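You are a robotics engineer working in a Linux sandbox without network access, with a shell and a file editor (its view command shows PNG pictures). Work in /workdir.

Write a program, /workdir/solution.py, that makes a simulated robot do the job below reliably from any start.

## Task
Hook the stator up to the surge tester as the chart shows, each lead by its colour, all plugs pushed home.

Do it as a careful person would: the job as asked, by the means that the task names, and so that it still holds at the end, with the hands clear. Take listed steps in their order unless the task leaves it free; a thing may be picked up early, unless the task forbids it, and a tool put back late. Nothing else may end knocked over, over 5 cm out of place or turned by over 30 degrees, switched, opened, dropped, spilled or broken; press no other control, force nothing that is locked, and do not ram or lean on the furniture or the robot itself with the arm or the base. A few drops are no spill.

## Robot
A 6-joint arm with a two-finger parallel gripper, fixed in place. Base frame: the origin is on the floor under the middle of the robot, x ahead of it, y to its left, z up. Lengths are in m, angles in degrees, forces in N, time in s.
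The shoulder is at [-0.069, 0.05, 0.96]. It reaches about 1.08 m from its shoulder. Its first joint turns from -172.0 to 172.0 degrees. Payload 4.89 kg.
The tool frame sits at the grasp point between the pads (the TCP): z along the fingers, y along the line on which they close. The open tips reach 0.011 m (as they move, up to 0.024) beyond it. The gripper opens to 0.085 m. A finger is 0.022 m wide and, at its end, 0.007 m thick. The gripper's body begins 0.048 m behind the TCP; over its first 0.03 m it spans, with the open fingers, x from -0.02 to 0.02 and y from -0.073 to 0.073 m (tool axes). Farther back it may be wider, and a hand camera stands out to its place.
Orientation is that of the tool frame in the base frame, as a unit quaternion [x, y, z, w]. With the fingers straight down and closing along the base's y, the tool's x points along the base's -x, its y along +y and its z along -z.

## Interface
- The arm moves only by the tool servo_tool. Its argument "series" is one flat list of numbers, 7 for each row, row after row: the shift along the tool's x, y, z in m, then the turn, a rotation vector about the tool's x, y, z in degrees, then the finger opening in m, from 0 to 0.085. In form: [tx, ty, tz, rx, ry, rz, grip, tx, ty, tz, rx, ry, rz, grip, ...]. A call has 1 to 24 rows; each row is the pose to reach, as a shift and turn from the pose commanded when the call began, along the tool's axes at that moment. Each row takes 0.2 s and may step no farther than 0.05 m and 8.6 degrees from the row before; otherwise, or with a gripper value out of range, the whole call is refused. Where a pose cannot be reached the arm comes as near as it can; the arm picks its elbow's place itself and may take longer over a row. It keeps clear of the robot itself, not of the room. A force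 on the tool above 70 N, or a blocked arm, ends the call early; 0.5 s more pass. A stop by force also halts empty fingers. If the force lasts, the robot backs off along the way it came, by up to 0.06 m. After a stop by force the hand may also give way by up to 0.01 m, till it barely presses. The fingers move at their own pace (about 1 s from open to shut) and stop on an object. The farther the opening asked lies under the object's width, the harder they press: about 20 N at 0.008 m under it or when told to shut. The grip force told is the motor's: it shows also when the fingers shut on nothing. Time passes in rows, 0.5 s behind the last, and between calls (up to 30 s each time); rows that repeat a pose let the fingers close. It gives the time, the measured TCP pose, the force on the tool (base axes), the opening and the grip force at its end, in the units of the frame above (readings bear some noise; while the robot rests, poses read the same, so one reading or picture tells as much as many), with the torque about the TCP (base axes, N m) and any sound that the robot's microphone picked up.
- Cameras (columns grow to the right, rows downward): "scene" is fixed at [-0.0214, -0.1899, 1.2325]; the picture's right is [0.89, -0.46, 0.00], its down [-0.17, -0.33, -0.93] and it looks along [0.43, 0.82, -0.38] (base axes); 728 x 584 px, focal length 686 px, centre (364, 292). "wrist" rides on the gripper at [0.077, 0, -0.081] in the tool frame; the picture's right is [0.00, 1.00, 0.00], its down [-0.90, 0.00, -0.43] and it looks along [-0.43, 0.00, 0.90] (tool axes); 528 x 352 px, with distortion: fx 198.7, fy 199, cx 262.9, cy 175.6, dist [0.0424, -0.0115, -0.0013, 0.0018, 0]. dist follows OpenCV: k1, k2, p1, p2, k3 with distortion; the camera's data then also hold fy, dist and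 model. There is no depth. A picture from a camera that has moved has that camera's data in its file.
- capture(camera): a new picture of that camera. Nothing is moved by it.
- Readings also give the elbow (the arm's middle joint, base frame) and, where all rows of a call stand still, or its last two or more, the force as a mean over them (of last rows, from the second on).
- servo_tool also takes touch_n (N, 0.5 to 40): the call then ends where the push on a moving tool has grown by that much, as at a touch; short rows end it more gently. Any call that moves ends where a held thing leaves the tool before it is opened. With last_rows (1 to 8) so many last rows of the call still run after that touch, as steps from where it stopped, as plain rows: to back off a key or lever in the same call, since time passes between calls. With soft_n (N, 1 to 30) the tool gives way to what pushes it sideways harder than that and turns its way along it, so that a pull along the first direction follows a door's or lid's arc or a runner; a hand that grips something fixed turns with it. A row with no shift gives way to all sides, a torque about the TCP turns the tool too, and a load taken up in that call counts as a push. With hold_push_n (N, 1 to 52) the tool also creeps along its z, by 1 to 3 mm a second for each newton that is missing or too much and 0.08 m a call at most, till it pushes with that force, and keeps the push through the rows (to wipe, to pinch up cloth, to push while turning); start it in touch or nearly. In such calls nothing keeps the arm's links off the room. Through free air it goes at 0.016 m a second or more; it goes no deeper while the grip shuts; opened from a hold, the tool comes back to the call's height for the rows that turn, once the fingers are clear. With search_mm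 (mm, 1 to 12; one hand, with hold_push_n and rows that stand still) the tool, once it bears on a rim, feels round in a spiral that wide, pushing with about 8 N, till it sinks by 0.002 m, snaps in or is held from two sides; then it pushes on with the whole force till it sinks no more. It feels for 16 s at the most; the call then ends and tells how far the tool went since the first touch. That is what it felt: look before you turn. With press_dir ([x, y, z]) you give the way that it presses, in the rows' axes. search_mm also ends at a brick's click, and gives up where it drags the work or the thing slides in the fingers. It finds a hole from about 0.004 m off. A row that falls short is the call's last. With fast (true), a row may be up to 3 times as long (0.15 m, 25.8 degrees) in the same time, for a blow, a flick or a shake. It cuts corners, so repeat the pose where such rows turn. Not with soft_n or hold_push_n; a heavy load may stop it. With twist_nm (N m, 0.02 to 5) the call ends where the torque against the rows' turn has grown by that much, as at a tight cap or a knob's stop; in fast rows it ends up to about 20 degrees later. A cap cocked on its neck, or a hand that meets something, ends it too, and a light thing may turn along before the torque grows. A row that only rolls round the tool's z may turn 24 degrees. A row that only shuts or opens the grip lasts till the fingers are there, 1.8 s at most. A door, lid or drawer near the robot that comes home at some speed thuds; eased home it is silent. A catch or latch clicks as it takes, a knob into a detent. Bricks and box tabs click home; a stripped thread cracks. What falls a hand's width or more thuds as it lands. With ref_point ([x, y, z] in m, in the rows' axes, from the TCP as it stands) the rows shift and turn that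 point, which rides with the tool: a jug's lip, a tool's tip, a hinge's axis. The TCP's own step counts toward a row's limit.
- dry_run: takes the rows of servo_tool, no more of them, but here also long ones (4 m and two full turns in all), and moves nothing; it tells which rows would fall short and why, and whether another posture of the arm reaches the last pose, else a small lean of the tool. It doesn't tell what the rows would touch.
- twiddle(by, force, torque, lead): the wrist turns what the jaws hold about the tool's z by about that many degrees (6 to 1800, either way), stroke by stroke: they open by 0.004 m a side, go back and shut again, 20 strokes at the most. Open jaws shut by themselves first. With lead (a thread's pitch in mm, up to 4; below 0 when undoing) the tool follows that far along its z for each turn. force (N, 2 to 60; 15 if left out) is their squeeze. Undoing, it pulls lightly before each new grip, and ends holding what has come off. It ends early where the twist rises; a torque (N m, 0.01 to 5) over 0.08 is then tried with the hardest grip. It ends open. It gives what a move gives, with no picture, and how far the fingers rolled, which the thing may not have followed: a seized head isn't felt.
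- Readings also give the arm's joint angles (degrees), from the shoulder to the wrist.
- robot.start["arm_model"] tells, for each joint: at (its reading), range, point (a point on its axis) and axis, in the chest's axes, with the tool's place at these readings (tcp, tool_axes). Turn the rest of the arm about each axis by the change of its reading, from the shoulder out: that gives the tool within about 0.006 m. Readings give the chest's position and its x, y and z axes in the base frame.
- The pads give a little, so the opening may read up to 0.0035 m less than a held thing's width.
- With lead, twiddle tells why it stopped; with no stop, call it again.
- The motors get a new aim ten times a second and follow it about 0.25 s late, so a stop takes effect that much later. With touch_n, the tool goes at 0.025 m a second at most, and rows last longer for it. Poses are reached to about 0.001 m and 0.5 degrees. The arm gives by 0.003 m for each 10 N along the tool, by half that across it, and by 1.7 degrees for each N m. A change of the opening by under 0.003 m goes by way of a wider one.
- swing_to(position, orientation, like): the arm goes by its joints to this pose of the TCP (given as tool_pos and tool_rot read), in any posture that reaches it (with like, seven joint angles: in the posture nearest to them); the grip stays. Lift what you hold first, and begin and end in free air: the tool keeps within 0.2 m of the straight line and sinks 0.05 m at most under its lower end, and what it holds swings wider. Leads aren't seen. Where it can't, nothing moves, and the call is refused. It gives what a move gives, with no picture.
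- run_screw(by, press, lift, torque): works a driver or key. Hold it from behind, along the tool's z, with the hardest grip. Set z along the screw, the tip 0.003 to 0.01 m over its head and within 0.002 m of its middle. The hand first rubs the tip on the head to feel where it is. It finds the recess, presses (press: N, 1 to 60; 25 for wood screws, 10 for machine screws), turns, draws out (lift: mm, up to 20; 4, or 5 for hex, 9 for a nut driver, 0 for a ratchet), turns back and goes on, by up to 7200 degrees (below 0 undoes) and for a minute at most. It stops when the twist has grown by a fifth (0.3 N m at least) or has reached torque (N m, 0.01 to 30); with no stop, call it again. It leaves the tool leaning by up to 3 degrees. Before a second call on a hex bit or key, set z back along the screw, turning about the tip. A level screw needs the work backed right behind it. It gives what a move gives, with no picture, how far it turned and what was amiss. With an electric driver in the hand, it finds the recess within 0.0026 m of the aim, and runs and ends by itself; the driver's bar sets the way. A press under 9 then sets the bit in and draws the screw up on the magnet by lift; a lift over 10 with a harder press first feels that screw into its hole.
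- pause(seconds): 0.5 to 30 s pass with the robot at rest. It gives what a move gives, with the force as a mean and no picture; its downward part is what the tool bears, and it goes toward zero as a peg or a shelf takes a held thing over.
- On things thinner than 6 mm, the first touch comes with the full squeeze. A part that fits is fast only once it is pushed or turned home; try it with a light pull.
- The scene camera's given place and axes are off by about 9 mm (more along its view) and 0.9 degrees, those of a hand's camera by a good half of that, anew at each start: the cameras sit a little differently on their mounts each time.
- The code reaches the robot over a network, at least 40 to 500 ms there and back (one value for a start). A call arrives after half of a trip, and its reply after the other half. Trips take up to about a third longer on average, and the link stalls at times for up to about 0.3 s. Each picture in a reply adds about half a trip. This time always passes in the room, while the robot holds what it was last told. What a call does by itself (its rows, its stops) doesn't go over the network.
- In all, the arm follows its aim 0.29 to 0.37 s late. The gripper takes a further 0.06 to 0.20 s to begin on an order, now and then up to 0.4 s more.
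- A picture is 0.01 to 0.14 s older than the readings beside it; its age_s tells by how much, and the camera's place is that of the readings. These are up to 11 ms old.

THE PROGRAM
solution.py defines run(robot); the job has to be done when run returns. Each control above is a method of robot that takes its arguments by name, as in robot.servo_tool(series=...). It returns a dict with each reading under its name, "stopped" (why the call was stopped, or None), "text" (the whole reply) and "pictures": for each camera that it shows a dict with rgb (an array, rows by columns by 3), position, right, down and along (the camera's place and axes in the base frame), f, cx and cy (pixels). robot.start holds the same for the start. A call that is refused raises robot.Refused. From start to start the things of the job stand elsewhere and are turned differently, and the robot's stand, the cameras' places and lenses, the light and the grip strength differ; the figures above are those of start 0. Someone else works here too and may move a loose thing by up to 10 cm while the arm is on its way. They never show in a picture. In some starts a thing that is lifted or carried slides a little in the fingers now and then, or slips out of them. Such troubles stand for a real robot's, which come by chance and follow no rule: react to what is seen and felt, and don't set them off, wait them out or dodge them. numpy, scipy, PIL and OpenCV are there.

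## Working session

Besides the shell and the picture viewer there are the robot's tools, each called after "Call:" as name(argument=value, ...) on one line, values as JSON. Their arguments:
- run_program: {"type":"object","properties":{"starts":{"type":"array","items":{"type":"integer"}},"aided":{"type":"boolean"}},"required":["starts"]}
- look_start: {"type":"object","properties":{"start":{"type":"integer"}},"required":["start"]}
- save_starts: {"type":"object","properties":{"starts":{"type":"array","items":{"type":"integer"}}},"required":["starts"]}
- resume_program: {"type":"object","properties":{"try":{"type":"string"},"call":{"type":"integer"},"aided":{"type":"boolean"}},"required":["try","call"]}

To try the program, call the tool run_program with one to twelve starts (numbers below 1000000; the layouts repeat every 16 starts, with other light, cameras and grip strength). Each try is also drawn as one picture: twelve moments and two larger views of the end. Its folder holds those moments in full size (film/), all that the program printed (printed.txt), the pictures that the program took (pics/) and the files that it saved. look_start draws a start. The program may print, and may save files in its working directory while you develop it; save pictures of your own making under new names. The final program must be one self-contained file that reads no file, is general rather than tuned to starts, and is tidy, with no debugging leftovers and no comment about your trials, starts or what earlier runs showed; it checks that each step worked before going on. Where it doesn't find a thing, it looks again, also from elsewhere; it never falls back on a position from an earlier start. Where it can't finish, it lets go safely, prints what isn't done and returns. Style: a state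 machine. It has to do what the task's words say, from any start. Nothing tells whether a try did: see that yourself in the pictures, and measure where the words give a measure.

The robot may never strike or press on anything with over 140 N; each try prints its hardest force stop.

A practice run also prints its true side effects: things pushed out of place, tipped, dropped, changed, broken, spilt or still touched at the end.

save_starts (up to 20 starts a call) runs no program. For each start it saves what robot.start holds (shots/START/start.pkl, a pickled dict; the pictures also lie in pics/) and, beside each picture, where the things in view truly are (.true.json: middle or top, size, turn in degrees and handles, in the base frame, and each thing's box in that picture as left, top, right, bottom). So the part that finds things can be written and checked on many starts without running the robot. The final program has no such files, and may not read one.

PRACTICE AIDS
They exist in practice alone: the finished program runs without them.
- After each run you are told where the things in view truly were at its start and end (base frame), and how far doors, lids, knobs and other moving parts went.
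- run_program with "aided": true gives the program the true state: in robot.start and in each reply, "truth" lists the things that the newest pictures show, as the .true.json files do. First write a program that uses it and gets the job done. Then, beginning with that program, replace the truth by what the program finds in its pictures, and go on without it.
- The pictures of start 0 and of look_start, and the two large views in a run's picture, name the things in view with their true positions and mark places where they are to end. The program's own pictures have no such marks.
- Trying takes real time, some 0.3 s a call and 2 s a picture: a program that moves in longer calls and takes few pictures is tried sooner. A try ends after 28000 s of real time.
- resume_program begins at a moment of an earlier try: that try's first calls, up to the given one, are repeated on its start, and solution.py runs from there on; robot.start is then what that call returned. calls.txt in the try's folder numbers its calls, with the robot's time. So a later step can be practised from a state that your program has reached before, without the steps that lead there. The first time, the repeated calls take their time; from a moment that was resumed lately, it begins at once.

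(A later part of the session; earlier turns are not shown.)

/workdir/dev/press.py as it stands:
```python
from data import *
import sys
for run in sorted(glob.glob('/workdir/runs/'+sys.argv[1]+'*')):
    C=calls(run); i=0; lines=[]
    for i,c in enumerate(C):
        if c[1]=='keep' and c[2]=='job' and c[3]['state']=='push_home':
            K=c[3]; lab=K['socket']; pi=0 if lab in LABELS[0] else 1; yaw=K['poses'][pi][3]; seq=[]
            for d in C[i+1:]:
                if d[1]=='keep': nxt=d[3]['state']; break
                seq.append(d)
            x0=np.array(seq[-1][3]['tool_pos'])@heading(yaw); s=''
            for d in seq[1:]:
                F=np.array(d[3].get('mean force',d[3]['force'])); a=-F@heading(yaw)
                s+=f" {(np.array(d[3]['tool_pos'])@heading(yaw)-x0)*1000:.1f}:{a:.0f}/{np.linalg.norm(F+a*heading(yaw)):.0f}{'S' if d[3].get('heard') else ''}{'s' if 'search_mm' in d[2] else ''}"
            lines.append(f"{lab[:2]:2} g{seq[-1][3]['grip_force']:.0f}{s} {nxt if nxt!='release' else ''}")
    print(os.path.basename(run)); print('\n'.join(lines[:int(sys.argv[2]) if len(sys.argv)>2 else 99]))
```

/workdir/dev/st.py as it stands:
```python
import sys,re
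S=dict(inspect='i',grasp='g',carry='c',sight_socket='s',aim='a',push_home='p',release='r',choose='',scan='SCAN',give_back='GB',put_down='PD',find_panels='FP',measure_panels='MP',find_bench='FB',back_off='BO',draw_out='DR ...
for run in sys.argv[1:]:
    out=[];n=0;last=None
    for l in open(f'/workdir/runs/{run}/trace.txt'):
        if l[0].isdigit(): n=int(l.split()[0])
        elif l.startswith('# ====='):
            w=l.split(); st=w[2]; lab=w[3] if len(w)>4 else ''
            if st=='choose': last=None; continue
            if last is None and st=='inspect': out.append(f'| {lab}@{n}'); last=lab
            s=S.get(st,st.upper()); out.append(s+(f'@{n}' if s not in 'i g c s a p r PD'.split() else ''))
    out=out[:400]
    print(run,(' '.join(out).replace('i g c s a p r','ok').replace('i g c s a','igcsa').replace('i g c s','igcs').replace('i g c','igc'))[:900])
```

Call:
run_program(starts=[81,82,90,91,85,93,92,86,94,95])

```text
start 81: the program ran to its end; ended at 2559 s after 1090 calls; force stops 0; side effects: none; picture: runs/024_start81/film.png
truly, at the start (base frame, m): red test lead middle [0.312, -0.536, 0.743]; red test plug middle [0.494, -0.353, 0.746], turned -42.0 degrees; red test plug middle [0.129, -0.718, 0.746], turned -40.0 degrees; yellow test lead middle [0.327, -0.688, 0.743]; yellow test plug middle [0.468, -0.472, 0.746], turned -39.0 degrees; yellow test plug middle [0.195, -0.91, 0.746], turned 148.0 degrees; blue test lead middle [0.264, -0.526, 0.743]; blue test plug middle [0.439, -0.337, 0.746], turned -41.0 degrees; blue test plug middle [0.087, -0.714, 0.746], turned 128.0 degrees; black test lead middle [0.387, -0.695, 0.743]; black test plug middle [0.521, -0.474, 0.746], turned -29.0 degrees; black test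 plug middle [0.253, -0.915, 0.746], turned 0.0 degrees; green test lead middle [0.361, -0.534, 0.743]; green test plug middle [0.541, -0.349, 0.746], turned -42.0 degrees; green test plug middle [0.18, -0.718, 0.746], turned 123.0 degrees
truly, at the end (base frame, m): red test lead middle [0.371, -0.551, 0.758]; red test plug middle [0.578, -0.492, 0.78], turned -133.0 degrees; red test plug middle [0.319, -0.688, 0.78], turned 47.0 degrees; yellow test lead middle [0.346, -0.587, 0.755]; yellow test plug middle [0.55, -0.521, 0.78], turned 134.0 degrees; yellow test plug middle [0.265, -0.746, 0.78], turned -133.0 degrees; blue test lead middle [0.35, -0.509, 0.762]; blue test plug middle [0.522, -0.549, 0.78], turned 46.0 degrees; blue test plug middle [0.374, -0.63, 0.78], turned -133.0 degrees; black test lead middle [0.327, -0.595, 0.767]; black test plug middle [0.33, -0.445, 0.75], turned -129.0 degrees; black test plug middle [0.292, -0.717, 0.78], turned -133.0 degrees; green test lead middle [0.333, -0.582, 0.754]; green test plug middle [0.466, -0.606, 0.78], turned 46.0 degrees; green test plug middle [0.347, -0.659, 0.78], turned -141.0 degrees; small rotor middle [0.095, -0.909, 0.807], turned -135.0 degrees
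Not done: black plug in SENSE
9 seated; {'scan': 23, 'free_lead': 8, 'peel': 6, 'inspect': 38, 'tow': 1, 'draw_out': 7, 'put_down': 10, 'give_back': 8, 'back_off': 1, 'postpone': 2, 'check': 1, 'fetch': 2} pushes 10 last finish

start 82: the program ran to its end; ended at 913 s after 471 calls; force stops 0; side effects: none; picture: runs/024_start82/film.png
truly, at the start (base frame, m): red test lead middle [0.306, 0.515, 0.743]; red test plug middle [0.297, 0.769, 0.746], turned 18.0 degrees; red test plug middle [0.305, 0.259, 0.746], turned 6.0 degrees; yellow test lead middle [0.367, 0.51, 0.743]; yellow test plug middle [0.367, 0.768, 0.746], turned 2.0 degrees; yellow test plug middle [0.367, 0.252, 0.746], turned 177.0 degrees; blue test lead middle [0.243, 0.463, 0.743]; blue test plug middle [0.245, 0.721, 0.746], turned 2.0 degrees; blue test plug middle [0.24, 0.205, 0.746], turned 156.0 degrees; black test lead middle [0.428, 0.465, 0.743]; black test plug middle [0.428, 0.722, 0.746], turned -4.0 degrees; black test plug middle [0.442, 0.209, 0.746], turned -178.0 degrees; green test lead middle [0.265, 0.593, 0.743]; green test plug middle [0.257, 0.85, 0.746], turned 6.0 degrees; green test plug middle [0.311, 0.347, 0.746], turned -153.0 degrees
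truly, at the end (base frame, m): red test lead middle [0.343, 0.535, 0.757]; red test plug middle [0.46, 0.711, 0.78], turned -84.0 degrees; red test plug middle [0.425, 0.369, 0.78], turned 98.0 degrees; yellow test lead middle [0.36, 0.479, 0.755]; yellow test plug middle [0.462, 0.671, 0.78], turned -85.0 degrees; yellow test plug middle [0.429, 0.289, 0.78], turned 112.0 degrees; blue test lead middle [0.314, 0.541, 0.758]; blue test plug middle [0.465, 0.632, 0.78], turned -86.0 degrees; blue test plug middle [0.421, 0.449, 0.78], turned 133.0 degrees; black test lead middle [0.343, 0.496, 0.757]; black test plug middle [0.467, 0.592, 0.78], turned -85.0 degrees; black test plug middle [0.427, 0.329, 0.78], turned -94.0 degrees; green test lead middle [0.337, 0.525, 0.759]; green test plug middle [0.469, 0.552, 0.78], turned -100.0 degrees; green test plug middle [0.423, 0.409, 0.78], turned 93.0 degrees; stator contact block middle [0.532, 0.374, 0.831], turned -87.0 degrees
All ten plugs are home.
10 seated; {'scan': 3, 'free_lead': 1, 'peel': 1, 'inspect': 16, 'draw_out': 3, 'back_off': 1, 'give_back': 1, 'put_down': 1, 'check': 2, 'reseat': 1} pushes 10 last finish

start 90: the program ran to its end; ended at 1498 s after 655 calls; force stops 0; side effects: none; picture: runs/024_start90/film.png
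truly, at the start (base frame, m): red test lead middle [0.344, 0.528, 0.743]; red test plug middle [0.343, 0.786, 0.746], turned 3.0 degrees; red test plug middle [0.343, 0.27, 0.746], turned 6.0 degrees; yellow test lead middle [0.495, 0.394, 0.744]; yellow test plug middle [0.488, 0.636, 0.746], turned -22.0 degrees; yellow test plug middle [0.564, 0.152, 0.746], turned 16.0 degrees; blue test lead middle [0.43, 0.618, 0.743]; blue test plug middle [0.433, 0.874, 0.746], turned 2.0 degrees; blue test plug middle [0.426, 0.364, 0.747], turned -24.0 degrees; black test lead middle [0.413, 0.485, 0.744]; black test plug middle [0.419, 0.74, 0.746], turned 178.0 degrees; black test plug middle [0.417, 0.229, 0.746], turned -1.0 degrees; green test lead middle [0.382, 0.495, 0.743]; green test plug middle [0.377, 0.753, 0.746], turned 3.0 degrees; green test plug middle [0.385, 0.237, 0.746], turned 166.0 degrees; small rotor middle [0.46, 0.075, 0.807], turned -90.0 degrees
truly, at the end (base frame, m): red test lead middle [0.39, 0.537, 0.759]; red test plug middle [0.502, 0.701, 0.78], turned -88.0 degrees; red test plug middle [0.497, 0.373, 0.78], turned 83.0 degrees; yellow test lead middle [0.437, 0.477, 0.765]; yellow test plug middle [0.503, 0.661, 0.78], turned -89.0 degrees; yellow test plug middle [0.484, 0.295, 0.78], turned -100.0 degrees; blue test lead middle [0.44, 0.593, 0.752]; blue test plug middle [0.504, 0.621, 0.78], turned -90.0 degrees; blue test plug middle [0.509, 0.453, 0.78], turned 85.0 degrees; black test lead middle [0.413, 0.472, 0.755]; black test plug middle [0.505, 0.581, 0.78], turned -91.0 degrees; black test plug middle [0.49, 0.334, 0.78], turned 82.0 degrees; green test lead middle [0.414, 0.463, 0.768]; green test plug middle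 [0.505, 0.541, 0.78], turned 95.0 degrees; green test plug middle [0.499, 0.414, 0.78], turned 83.0 degrees; stator contact block middle [0.602, 0.357, 0.831], turned -99.0 degrees
All ten plugs are home.
10 seated; {'scan': 9, 'free_lead': 2, 'peel': 2, 'inspect': 21, 'draw_out': 2, 'give_back': 6, 'put_down': 7, 'postpone': 1, 'back_off': 1, 'check': 1} pushes 11 last finish

start 91: the program ran to its end; ended at 950 s after 459 calls; force stops 0; side effects: none; picture: runs/024_start91/film.png
truly, at the start (base frame, m): red test lead middle [0.354, 0.539, 0.744]; red test plug middle [0.424, 0.778, 0.746], turned -33.0 degrees; red test plug middle [0.348, 0.284, 0.746], turned 179.0 degrees; yellow test lead middle [0.49, 0.626, 0.743]; yellow test plug middle [0.502, 0.882, 0.746], turned 178.0 degrees; yellow test plug middle [0.492, 0.369, 0.746], turned 1.0 degrees; blue test lead middle [0.326, 0.644, 0.744]; blue test plug middle [0.344, 0.898, 0.746], turned -180.0 degrees; blue test plug middle [0.323, 0.387, 0.746], turned -5.0 degrees; black test lead middle [0.461, 0.526, 0.743]; black test plug middle [0.448, 0.784, 0.746], turned 8.0 degrees; black test plug middle [0.49, 0.271, 0.746], turned -172.0 degrees; green test lead middle [0.35, 0.605, 0.743]; green test plug middle [0.308, 0.86, 0.746], turned 7.0 degrees; green test plug middle [0.392, 0.351, 0.746], turned 176.0 degrees; small rotor middle [0.46, 0.125, 0.807], turned -90.0 degrees
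truly, at the end (base frame, m): red test lead middle [0.39, 0.547, 0.758]; red test plug middle [0.471, 0.729, 0.78], turned -69.0 degrees; red test plug middle [0.526, 0.416, 0.78], turned 97.0 degrees; yellow test lead middle [0.432, 0.499, 0.753]; yellow test plug middle [0.484, 0.691, 0.78], turned 108.0 degrees; yellow test plug middle [0.531, 0.336, 0.78], turned 95.0 degrees; blue test lead middle [0.377, 0.571, 0.759]; blue test plug middle [0.496, 0.653, 0.78], turned -71.0 degrees; blue test plug middle [0.521, 0.496, 0.78], turned -87.0 degrees; black test lead middle [0.414, 0.489, 0.756]; black test plug middle [0.508, 0.615, 0.78], turned 104.0 degrees; black test plug middle [0.528, 0.376, 0.78], turned -98.0 degrees; green test lead middle [0.411, 0.553, 0.76]; green test plug middle [0.52, 0.577, 0.78], turned 168.0 degrees; green test plug middle [0.523, 0.456, 0.78], turned 94.0 degrees; stator contact block middle [0.633, 0.423, 0.831], turned -86.0 degrees
All ten plugs are home.
10 seated; {'scan': 3, 'free_lead': 2, 'peel': 1, 'inspect': 13, 'draw_out': 1, 'tow': 1, 'check': 1} pushes 10 last finish

start 85: the program ran to its end; ended at 912 s after 398 calls; force stops 0; side effects: none; picture: runs/024_start85/film.png
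truly, at the start (base frame, m): red test lead middle [0.344, -0.526, 0.744]; red test plug middle [0.513, -0.333, 0.746], turned -40.0 degrees; red test plug middle [0.17, -0.713, 0.747], turned 160.0 degrees; yellow test lead middle [0.466, -0.561, 0.743]; yellow test plug middle [0.647, -0.381, 0.746], turned -41.0 degrees; yellow test plug middle [0.281, -0.733, 0.747], turned -63.0 degrees; blue test lead middle [0.29, -0.589, 0.744]; blue test plug middle [0.477, -0.413, 0.746], turned 136.0 degrees; blue test plug middle [0.107, -0.769, 0.746], turned -42.0 degrees; black test lead middle [0.358, -0.741, 0.743]; black test plug middle [0.544, -0.562, 0.746], turned -44.0 degrees; black test plug middle [0.173, -0.921, 0.746], turned 130.0 degrees; green test lead middle [0.396, -0.61, 0.744]; green test plug middle [0.609, -0.471, 0.746], turned -71.0 degrees; green test plug middle [0.197, -0.772, 0.746], turned 126.0 degrees
truly, at the end (base frame, m): red test lead middle [0.364, -0.624, 0.761]; red test plug middle [0.561, -0.576, 0.78], turned -122.0 degrees; red test plug middle [0.313, -0.782, 0.78], turned 48.0 degrees; yellow test lead middle [0.326, -0.665, 0.758]; yellow test plug middle [0.54, -0.61, 0.78], turned -120.0 degrees; yellow test plug middle [0.258, -0.841, 0.78], turned 103.0 degrees; blue test lead middle [0.336, -0.614, 0.759]; blue test plug middle [0.52, -0.644, 0.78], turned 58.0 degrees; blue test plug middle [0.367, -0.723, 0.78], turned 48.0 degrees; black test lead middle [0.311, -0.662, 0.755]; black test plug middle [0.499, -0.678, 0.78], turned -122.0 degrees; black test plug middle [0.286, -0.812, 0.78], turned 118.0 degrees; green test lead middle [0.385, -0.624, 0.757]; green test plug middle [0.478, -0.712, 0.78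], turned -121.0 degrees; green test plug middle [0.34, -0.753, 0.78], turned -132.0 degrees; stator contact block middle [0.391, -0.855, 0.831], turned -133.0 degrees
All ten plugs are home.
10 seated; {'scan': 2, 'inspect': 15, 'draw_out': 1, 'tow': 1, 'check': 1} pushes 10 last finish

start 93: the program ran to its end; ended at 810 s after 399 calls; force stops 0; side effects: none; picture: runs/024_start93/film.png
truly, at the start (base frame, m): red test lead middle [0.317, 0.484, 0.743]; red test plug middle [0.3, 0.741, 0.746], turned 6.0 degrees; red test plug middle [0.333, 0.226, 0.746], turned 10.0 degrees; yellow test lead middle [0.452, 0.624, 0.743]; yellow test plug middle [0.409, 0.874, 0.746], turned 11.0 degrees; yellow test plug middle [0.466, 0.372, 0.746], turned -3.0 degrees; blue test lead middle [0.281, 0.671, 0.743]; blue test plug middle [0.303, 0.928, 0.746], turned -3.0 degrees; blue test plug middle [0.258, 0.414, 0.746], turned 167.0 degrees; black test lead middle [0.446, 0.517, 0.744]; black test plug middle [0.393, 0.761, 0.747], turned 25.0 degrees; black test plug middle [0.451, 0.26, 0.746], turned -179.0 degrees; green test lead middle [0.378, 0.553, 0.743]; green test plug middle [0.338, 0.808, 0.746], turned 11.0 degrees; green test plug middle [0.417, 0.298, 0.746], turned 176.0 degrees
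truly, at the end (base frame, m): red test lead middle [0.36, 0.563, 0.758]; red test plug middle [0.448, 0.74, 0.78], turned 92.0 degrees; red test plug middle [0.493, 0.426, 0.78], turned -88.0 degrees; yellow test lead middle [0.373, 0.512, 0.757]; yellow test plug middle [0.454, 0.7, 0.78], turned -79.0 degrees; yellow test plug middle [0.493, 0.346, 0.78], turned -104.0 degrees; blue test lead middle [0.343, 0.57, 0.759]; blue test plug middle [0.459, 0.661, 0.78], turned -81.0 degrees; blue test plug middle [0.492, 0.506, 0.78], turned -104.0 degrees; black test lead middle [0.359, 0.51, 0.756]; black test plug middle [0.465, 0.621, 0.78], turned -80.0 degrees; black test plug middle [0.493, 0.386, 0.78], turned -90.0 degrees; green test lead middle [0.38, 0.532, 0.759]; green test plug middle [0.471, 0.582, 0.78], turned -82.0 degrees; green test plug middle [0.492, 0.466, 0.78], turned -93.0 degrees; stator contact block middle [0.6, 0.427, 0.831], turned -89.0 degrees
All ten plugs are home.
10 seated; {'scan': 1, 'inspect': 16, 'draw_out': 2, 'put_down': 1, 'check': 1} pushes 10 last finish

start 92: the program ran to its end; ended at 1129 s after 536 calls; force stops 0; side effects: none; picture: runs/024_start92/film.png
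truly, at the start (base frame, m): red test lead middle [0.349, 0.592, 0.743]; red test plug middle [0.349, 0.85, 0.746], turned 3.0 degrees; red test plug middle [0.349, 0.334, 0.746], turned 7.0 degrees; yellow test lead middle [0.443, 0.521, 0.744]; yellow test plug middle [0.457, 0.777, 0.746], turned -13.0 degrees; yellow test plug middle [0.438, 0.264, 0.746], turned 173.0 degrees; blue test lead middle [0.31, 0.523, 0.743]; blue test plug middle [0.318, 0.78, 0.746], turned 0.0 degrees; blue test plug middle [0.3, 0.265, 0.746], turned 169.0 degrees; black test lead middle [0.434, 0.685, 0.743]; black test plug middle [0.45, 0.941, 0.746], turned 1.0 degrees; black test plug middle [0.363, 0.442, 0.746], turned 141.0 degrees; green test lead middle [0.473, 0.607, 0.743]; green test plug middle [0.474, 0.864, 0.746], turned 4.0 degrees; green test plug middle [0.471, 0.349, 0.746], turned 6.0 degrees; small rotor middle [0.46, 0.175, 0.807], turned -90.0 degrees
truly, at the end (base frame, m): red test lead middle [0.381, 0.619, 0.757]; red test plug middle [0.491, 0.794, 0.78], turned -82.0 degrees; red test plug middle [0.488, 0.472, 0.78], turned -102.0 degrees; yellow test lead middle [0.395, 0.584, 0.762]; yellow test plug middle [0.495, 0.755, 0.78], turned -84.0 degrees; yellow test plug middle [0.485, 0.392, 0.78], turned -92.0 degrees; blue test lead middle [0.37, 0.603, 0.762]; blue test plug middle [0.5, 0.715, 0.78], turned 7.0 degrees; blue test plug middle [0.49, 0.552, 0.78], turned 89.0 degrees; black test lead middle [0.384, 0.584, 0.76]; black test plug middle [0.505, 0.675, 0.78], turned -83.0 degrees; black test plug middle [0.487, 0.432, 0.78], turned -92.0 degrees; green test lead middle [0.373, 0.591, 0.761]; green test plug middle [0.51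, 0.636, 0.78], turned -83.0 degrees; green test plug middle [0.489, 0.512, 0.78], turned -91.0 degrees; stator contact block middle [0.595, 0.468, 0.831], turned -92.0 degrees
All ten plugs are home.
10 seated; {'scan': 2, 'inspect': 21, 'draw_out': 10, 'check': 1} pushes 10 last finish

start 86: the program ran to its end; ended at 886 s after 451 calls; force stops 0; side effects: none; picture: runs/024_start86/film.png
truly, at the start (base frame, m): red test lead middle [0.368, 0.535, 0.743]; red test plug middle [0.38, 0.794, 0.746], turned -3.0 degrees; red test plug middle [0.358, 0.277, 0.746], turned 12.0 degrees; yellow test lead middle [0.369, 0.553, 0.744]; yellow test plug middle [0.327, 0.805, 0.746], turned -173.0 degrees; yellow test plug middle [0.401, 0.3, 0.746], turned 7.0 degrees; blue test lead middle [0.318, 0.472, 0.743]; blue test plug middle [0.323, 0.729, 0.746], turned 4.0 degrees; blue test plug middle [0.304, 0.214, 0.746], turned 175.0 degrees; black test lead middle [0.455, 0.51, 0.743]; black test plug middle [0.426, 0.766, 0.746], turned 9.0 degrees; black test plug middle [0.483, 0.253, 0.746], turned 173.0 degrees; green test lead middle [0.41, 0.405, 0.743]; green test plug middle [0.433, 0.66, 0.746], turned -15.0 degrees; green test plug middle [0.42, 0.148, 0.746], turned 156.0 degrees
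truly, at the end (base frame, m): red test lead middle [0.408, 0.477, 0.758]; red test plug middle [0.489, 0.644, 0.78], turned 98.0 degrees; red test plug middle [0.532, 0.318, 0.78], turned 80.0 degrees; yellow test lead middle [0.409, 0.423, 0.76]; yellow test plug middle [0.49, 0.604, 0.78], turned -87.0 degrees; yellow test plug middle [0.521, 0.239, 0.78], turned -98.0 degrees; blue test lead middle [0.386, 0.475, 0.76]; blue test plug middle [0.492, 0.564, 0.78], turned -86.0 degrees; blue test plug middle [0.544, 0.397, 0.78], turned -99.0 degrees; black test lead middle [0.43, 0.359, 0.758]; black test plug middle [0.494, 0.524, 0.78], turned -88.0 degrees; black test plug middle [0.526, 0.278, 0.78], turned 86.0 degrees; green test lead middle [0.425, 0.384, 0.757]; green test plug middle [0.495, 0.484, 0.78], turned -84.0 degrees; green test plug middle [0.538, 0.358, 0.78], turned -98.0 degrees; stator contact block middle [0.638, 0.303, 0.831], turned -98.0 degrees
All ten plugs are home.
10 seated; {'scan': 2, 'inspect': 17, 'put_down': 3, 'tow': 1, 'give_back': 1, 'check': 1} pushes 10 last finish

start 94: the program ran to its end; ended at 826 s after 395 calls; force stops 0; side effects: none; picture: runs/024_start94/film.png
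truly, at the start (base frame, m): red test lead middle [0.299, 0.542, 0.743]; red test plug middle [0.299, 0.8, 0.746], turned 3.0 degrees; red test plug middle [0.299, 0.284, 0.746], turned 5.0 degrees; yellow test lead middle [0.391, 0.639, 0.743]; yellow test plug middle [0.363, 0.895, 0.746], turned 8.0 degrees; yellow test plug middle [0.398, 0.381, 0.746], turned 173.0 degrees; blue test lead middle [0.248, 0.564, 0.743]; blue test plug middle [0.255, 0.822, 0.746], turned 1.0 degrees; blue test plug middle [0.24, 0.306, 0.746], turned 170.0 degrees; black test lead middle [0.427, 0.546, 0.744]; black test plug middle [0.407, 0.802, 0.746], turned 178.0 degrees; black test plug middle [0.445, 0.29, 0.747], turned -9.0 degrees; green test lead middle [0.434, 0.472, 0.743]; green test plug middle [0.427, 0.727, 0.746], turned 2.0 degrees; green test plug middle [0.433, 0.217, 0.746], turned 176.0 degrees
truly, at the end (base frame, m): red test lead middle [0.364, 0.564, 0.757]; red test plug middle [0.461, 0.754, 0.78], turned -86.0 degrees; red test plug middle [0.461, 0.411, 0.78], turned -98.0 degrees; yellow test lead middle [0.374, 0.519, 0.757]; yellow test plug middle [0.463, 0.714, 0.78], turned -85.0 degrees; yellow test plug middle [0.461, 0.331, 0.78], turned -100.0 degrees; blue test lead middle [0.333, 0.576, 0.758]; blue test plug middle [0.465, 0.674, 0.78], turned -94.0 degrees; blue test plug middle [0.461, 0.491, 0.78], turned 115.0 degrees; black test lead middle [0.349, 0.518, 0.758]; black test plug middle [0.467, 0.634, 0.78], turned -87.0 degrees; black test plug middle [0.461, 0.371, 0.78], turned -94.0 degrees; green test lead middle [0.362, 0.496, 0.763]; green test plug middle [0.468, 0.594, 0.78], turned -87.0 degrees; green test plug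 middle [0.461, 0.451, 0.78], turned -91.0 degrees; stator contact block middle [0.568, 0.41, 0.831], turned -90.0 degrees
All ten plugs are home.
10 seated; {'scan': 2, 'inspect': 15, 'draw_out': 2, 'tow': 1, 'check': 1} pushes 10 last finish

start 95: the program ran to its end; ended at 816 s after 359 calls; force stops 0; side effects: none; picture: runs/024_start95/film.png
truly, at the start (base frame, m): red test lead middle [0.296, 0.58, 0.743]; red test plug middle [0.295, 0.838, 0.746], turned 3.0 degrees; red test plug middle [0.295, 0.322, 0.746], turned 7.0 degrees; yellow test lead middle [0.387, 0.663, 0.743]; yellow test plug middle [0.402, 0.921, 0.746], turned -1.0 degrees; yellow test plug middle [0.369, 0.406, 0.746], turned 174.0 degrees; blue test lead middle [0.247, 0.583, 0.743]; blue test plug middle [0.243, 0.841, 0.746], turned 3.0 degrees; blue test plug middle [0.249, 0.325, 0.746], turned 172.0 degrees; black test lead middle [0.403, 0.571, 0.743]; black test plug middle [0.411, 0.829, 0.746], turned 3.0 degrees; black test plug middle [0.395, 0.314, 0.746], turned 20.0 degrees; green test lead middle [0.326, 0.664, 0.743]; green test plug middle [0.314, 0.922, 0.746], turned 4.0 degrees; green test plug middle [0.337, 0.406, 0.746], turned 171.0 degrees
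truly, at the end (base frame, m): red test lead middle [0.352, 0.666, 0.758]; red test plug middle [0.468, 0.828, 0.78], turned -84.0 degrees; red test plug middle [0.453, 0.49, 0.78], turned -126.0 degrees; yellow test lead middle [0.353, 0.611, 0.758]; yellow test plug middle [0.467, 0.788, 0.78], turned -89.0 degrees; yellow test plug middle [0.429, 0.414, 0.78], turned 75.0 degrees; blue test lead middle [0.341, 0.676, 0.759]; blue test plug middle [0.466, 0.748, 0.78], turned 36.0 degrees; blue test plug middle [0.477, 0.567, 0.78], turned -107.0 degrees; black test lead middle [0.379, 0.582, 0.756]; black test plug middle [0.466, 0.708, 0.78], turned -91.0 degrees; black test plug middle [0.44, 0.452, 0.78], turned 82.0 degrees; green test lead middle [0.333, 0.617, 0.757]; green test plug middle [0.465, 0.668, 0.78], turned -30.0 degrees; green test plug middle [0.464, 0.528, 0.78], turned 94.0 degrees; stator contact block middle [0.555, 0.458, 0.831], turned -107.0 degrees
All ten plugs are home.
10 seated; {'scan': 1, 'inspect': 13, 'draw_out': 1, 'check': 1} pushes 10 last finish
```

```bash
cd /workdir; sed -i 's/\[:900\]/[:1800]/' dev/st.py; python3 dev/st.py 024_start81 024_start90 024_start82 024_start92; grep "fit_seated_plug" runs/024_start90/trace.txt | tail -10 | sed 's/# fit_seated_plug -> //' | tr '\n' ' '; echo; dev/py dev/press.py 024_start90; dev/py dev/press.py 024_start82
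```

```text
024_start81 FB@0 FP@0 MP@3 SCAN@18 FREE_LEAD@24 PEEL@24 FP@41 SCAN@44 FREE_LEAD@50 SCAN@61 FREE_LEAD@68 PEEL@68 FP@103 SCAN@106 FREE_LEAD@112 PEEL@112 FP@136 SCAN@139 FREE_LEAD@145 PEEL@145 FP@174 SCAN@177 | V@183 ok | FRAME@212 i TOW@216 DRAW@220 i g PD ok | B@276 ok | U@303 i g ok | TH@355 i ok | SENSE@391 igc GB@407 PD FP@412 SCAN@415 FREE_LEAD@421 PEEL@421 FP@430 SCAN@433 FREE_LEAD@439 | C@439 igcsa p BO@465 c GB@467 PD FP@472 SCAN@475 | W@481 i DRAW@484 i DRAW@499 i igcsa GB@539 PD ok | SENSE@576 igc GB@592 PD FP@597 SCAN@600 | SENSE@606 igc GB@621 PD FP@626 SCAN@629 | C@635 i FP@643 SCAN@646 | EARTH@652 i g PD ok | SENSE@699 igc GB@715 PD FP@720 SCAN@723 | C@729 i DRAW@731 i DRAW@749 i FP@767 SCAN@769 | SENSE@775 igc GB@790 PD FP@795 SCAN@798 | C@804 i DRAW@807 i i FP@835 SCAN@838 | C@844 i POST@848 | SENSE@848 igc GB@865 PD FP@870 SCAN@873 | SENSE@879 i g POST@882 | A@882 ok | C@912 i DRAW@914 i i FP@940 SCAN@943 FREE_LEAD@949 PEEL@949 FP@978 SCAN@980 | C@986 ok | SENSE@1016 i FP@1023 SCAN@1025 CHECK@1031 SCAN@1038 FETCH@1045 SCAN@1059 FETCH@1066 SCAN@1081 FINISH@1089
024_start90 FB@0 FP@0 MP@3 SCAN@15 FREE_LEAD@21 PEEL@21 FP@53 SCAN@56 | B@62 i DRAW@65 i igc GB@96 PD FP@101 SCAN@104 | B@110 i DRAW@113 igc GB@140 PD FP@145 SCAN@148 | TH@154 ok | B@183 igc GB@199 PD FP@204 SCAN@207 | W@213 ok | C@242 ok | B@272 i g PD igc GB@305 PD FP@310 SCAN@313 | SENSE@319 ok | FRAME@350 ok | EARTH@381 ok | B@411 igc GB@426 PD FP@431 SCAN@434 | B@440 i g POST@443 | V@443 igcsa p BO@472 c GB@474 PD FP@479 SCAN@482 FREE_LEAD@488 PEEL@488 FP@518 SCAN@521 | V@527 ok | U@557 ok | A@589 ok | B@618 ok CHECK@648 FINISH@654
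024_start82 FB@0 FP@0 MP@3 SCAN@17 FREE_LEAD@23 PEEL@23 FP@44 SCAN@47 | TH@53 i DRAW@56 i DRAW@74 i DRAW@93 ok | V@136 ok | SENSE@167 ok | U@200 ok | B@231 i ok | EARTH@270 ok | FRAME@302 i igcsa p BO@332 c GB@334 PD FP@339 SCAN@342 | W@348 ok | A@379 ok | C@411 i ok CHECK@444 RESEAT@450 r CHECK@462 FINISH@470
024_start92 FB@0 FP@0 MP@3 SCAN@19 | FRAME@25 i DRAW@28 i DRAW@46 ok | EARTH@90 i DRAW@94 i DRAW@112 i DRAW@129 ok | B@171 ok | V@200 i FP@207 SCAN@209 | V@215 i DRAW@218 i DRAW@237 i DRAW@257 i DRAW@277 i DRAW@296 ok | SENSE@342 ok | TH@373 ok | U@404 ok | A@435 ok | W@467 ok | C@497 ok CHECK@529 FINISH@535
[red, -0.0017, 1.0] [yellow, -0.0014, 1.0] [blue, -0.0009, 1.0] [black, -0.0018, 1.0] [green, -0.0018, 1.0] [red, -0.0006, 1.0] [yellow, -0.0014, 1.0] [blue, -0.0004, 1.0] [black, 0.0004, 0.6207] [green, 0.0025, 1.0] 
024_start90
TH g42 -4.3:5/2s -3.8:10/0 -1.6:8/1 0.1:10/2S 0.2:15/2 0.0:3/0 
W  g42 -4.5:5/2s -4.4:9/2 -1.7:8/1S -0.0:12/0 0.1:16/2 0.0:6/2 
C  g42 -1.6:7/2Ss -1.5:5/1 0.1:10/1 0.2:18/3 0.0:6/1 
SE g42 -4.2:5/2s -3.9:10/2 -2.1:8/2 0.1:8/1S 0.2:16/3 0.0:6/1 
FR g42 -4.3:5/2s -4.0:10/2 -1.7:8/1 0.0:10/3S 0.1:17/2 0.0:3/2 
EA g42 -1.6:7/2Ss -1.4:7/1 -0.0:11/2 0.2:15/1 0.0:3/2 
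V  g41 -1.8:7/1s -1.6:13/9 0.1:15/5 0.0:4/3 back_off
V  g42 -3.9:7/1s -3.7:9/2 -1.4:8/2S 0.0:11/3 0.1:14/1 0.2:17/1 0.0:4/2 
U  g42 -3.6:7/0s -3.1:8/2 -0.5:9/1S -0.0:13/2 0.2:17/1 0.0:3/3 
A  g41 -4.4:5/1s -3.9:9/2 -1.6:8/2 -0.0:10/2S 0.2:15/1 0.0:7/2 
B  g42 -1.8:7/1Ss -1.7:8/1 -0.1:9/2 0.1:15/2 0.0:8/1 
024_start82
TH g30 -1.1:7/0Ss -1.0:6/3 0.1:13/1 0.2:15/1 0.0:4/2 
V  g30 -2.2:7/2Ss -1.9:7/4 -0.2:12/4 -0.1:14/2 0.1:16/2 0.0:4/3 
SE g30 -5.7:6/2 -3.9:10/1 -3.6:11/2 0.0:8/2S 0.1:14/2 0.2:18/3 0.0:3/4 
U  g30 -2.0:7/1s -1.8:8/3 0.0:11/0S 0.1:15/1 0.0:4/2 
B  g30 -0.9:7/1Ss -0.8:7/1 0.0:11/1 0.2:17/2 0.0:4/0 
EA g30 -6.3:5/3 -4.3:11/1 -1.5:8/2S -0.0:10/1 0.2:17/1 0.0:4/1 
FR g30 -0.5:7/0s -0.4:13/6 0.3:17/2 0.0:2/4 back_off
W  g30 -4.8:6/1s -4.6:9/3 -2.3:8/2 -0.1:8/3S 0.1:14/3 0.2:16/1 0.0:6/4 
A  g30 -6.4:4/1 -4.4:9/3 -1.8:8/1 0.1:9/2S 0.1:15/1 0.0:7/1 
C  g30 -6.9:3/0 -4.8:8/1 -2.2:8/1 -0.0:13/1S 0.2:16/2 0.0:3/0 
```

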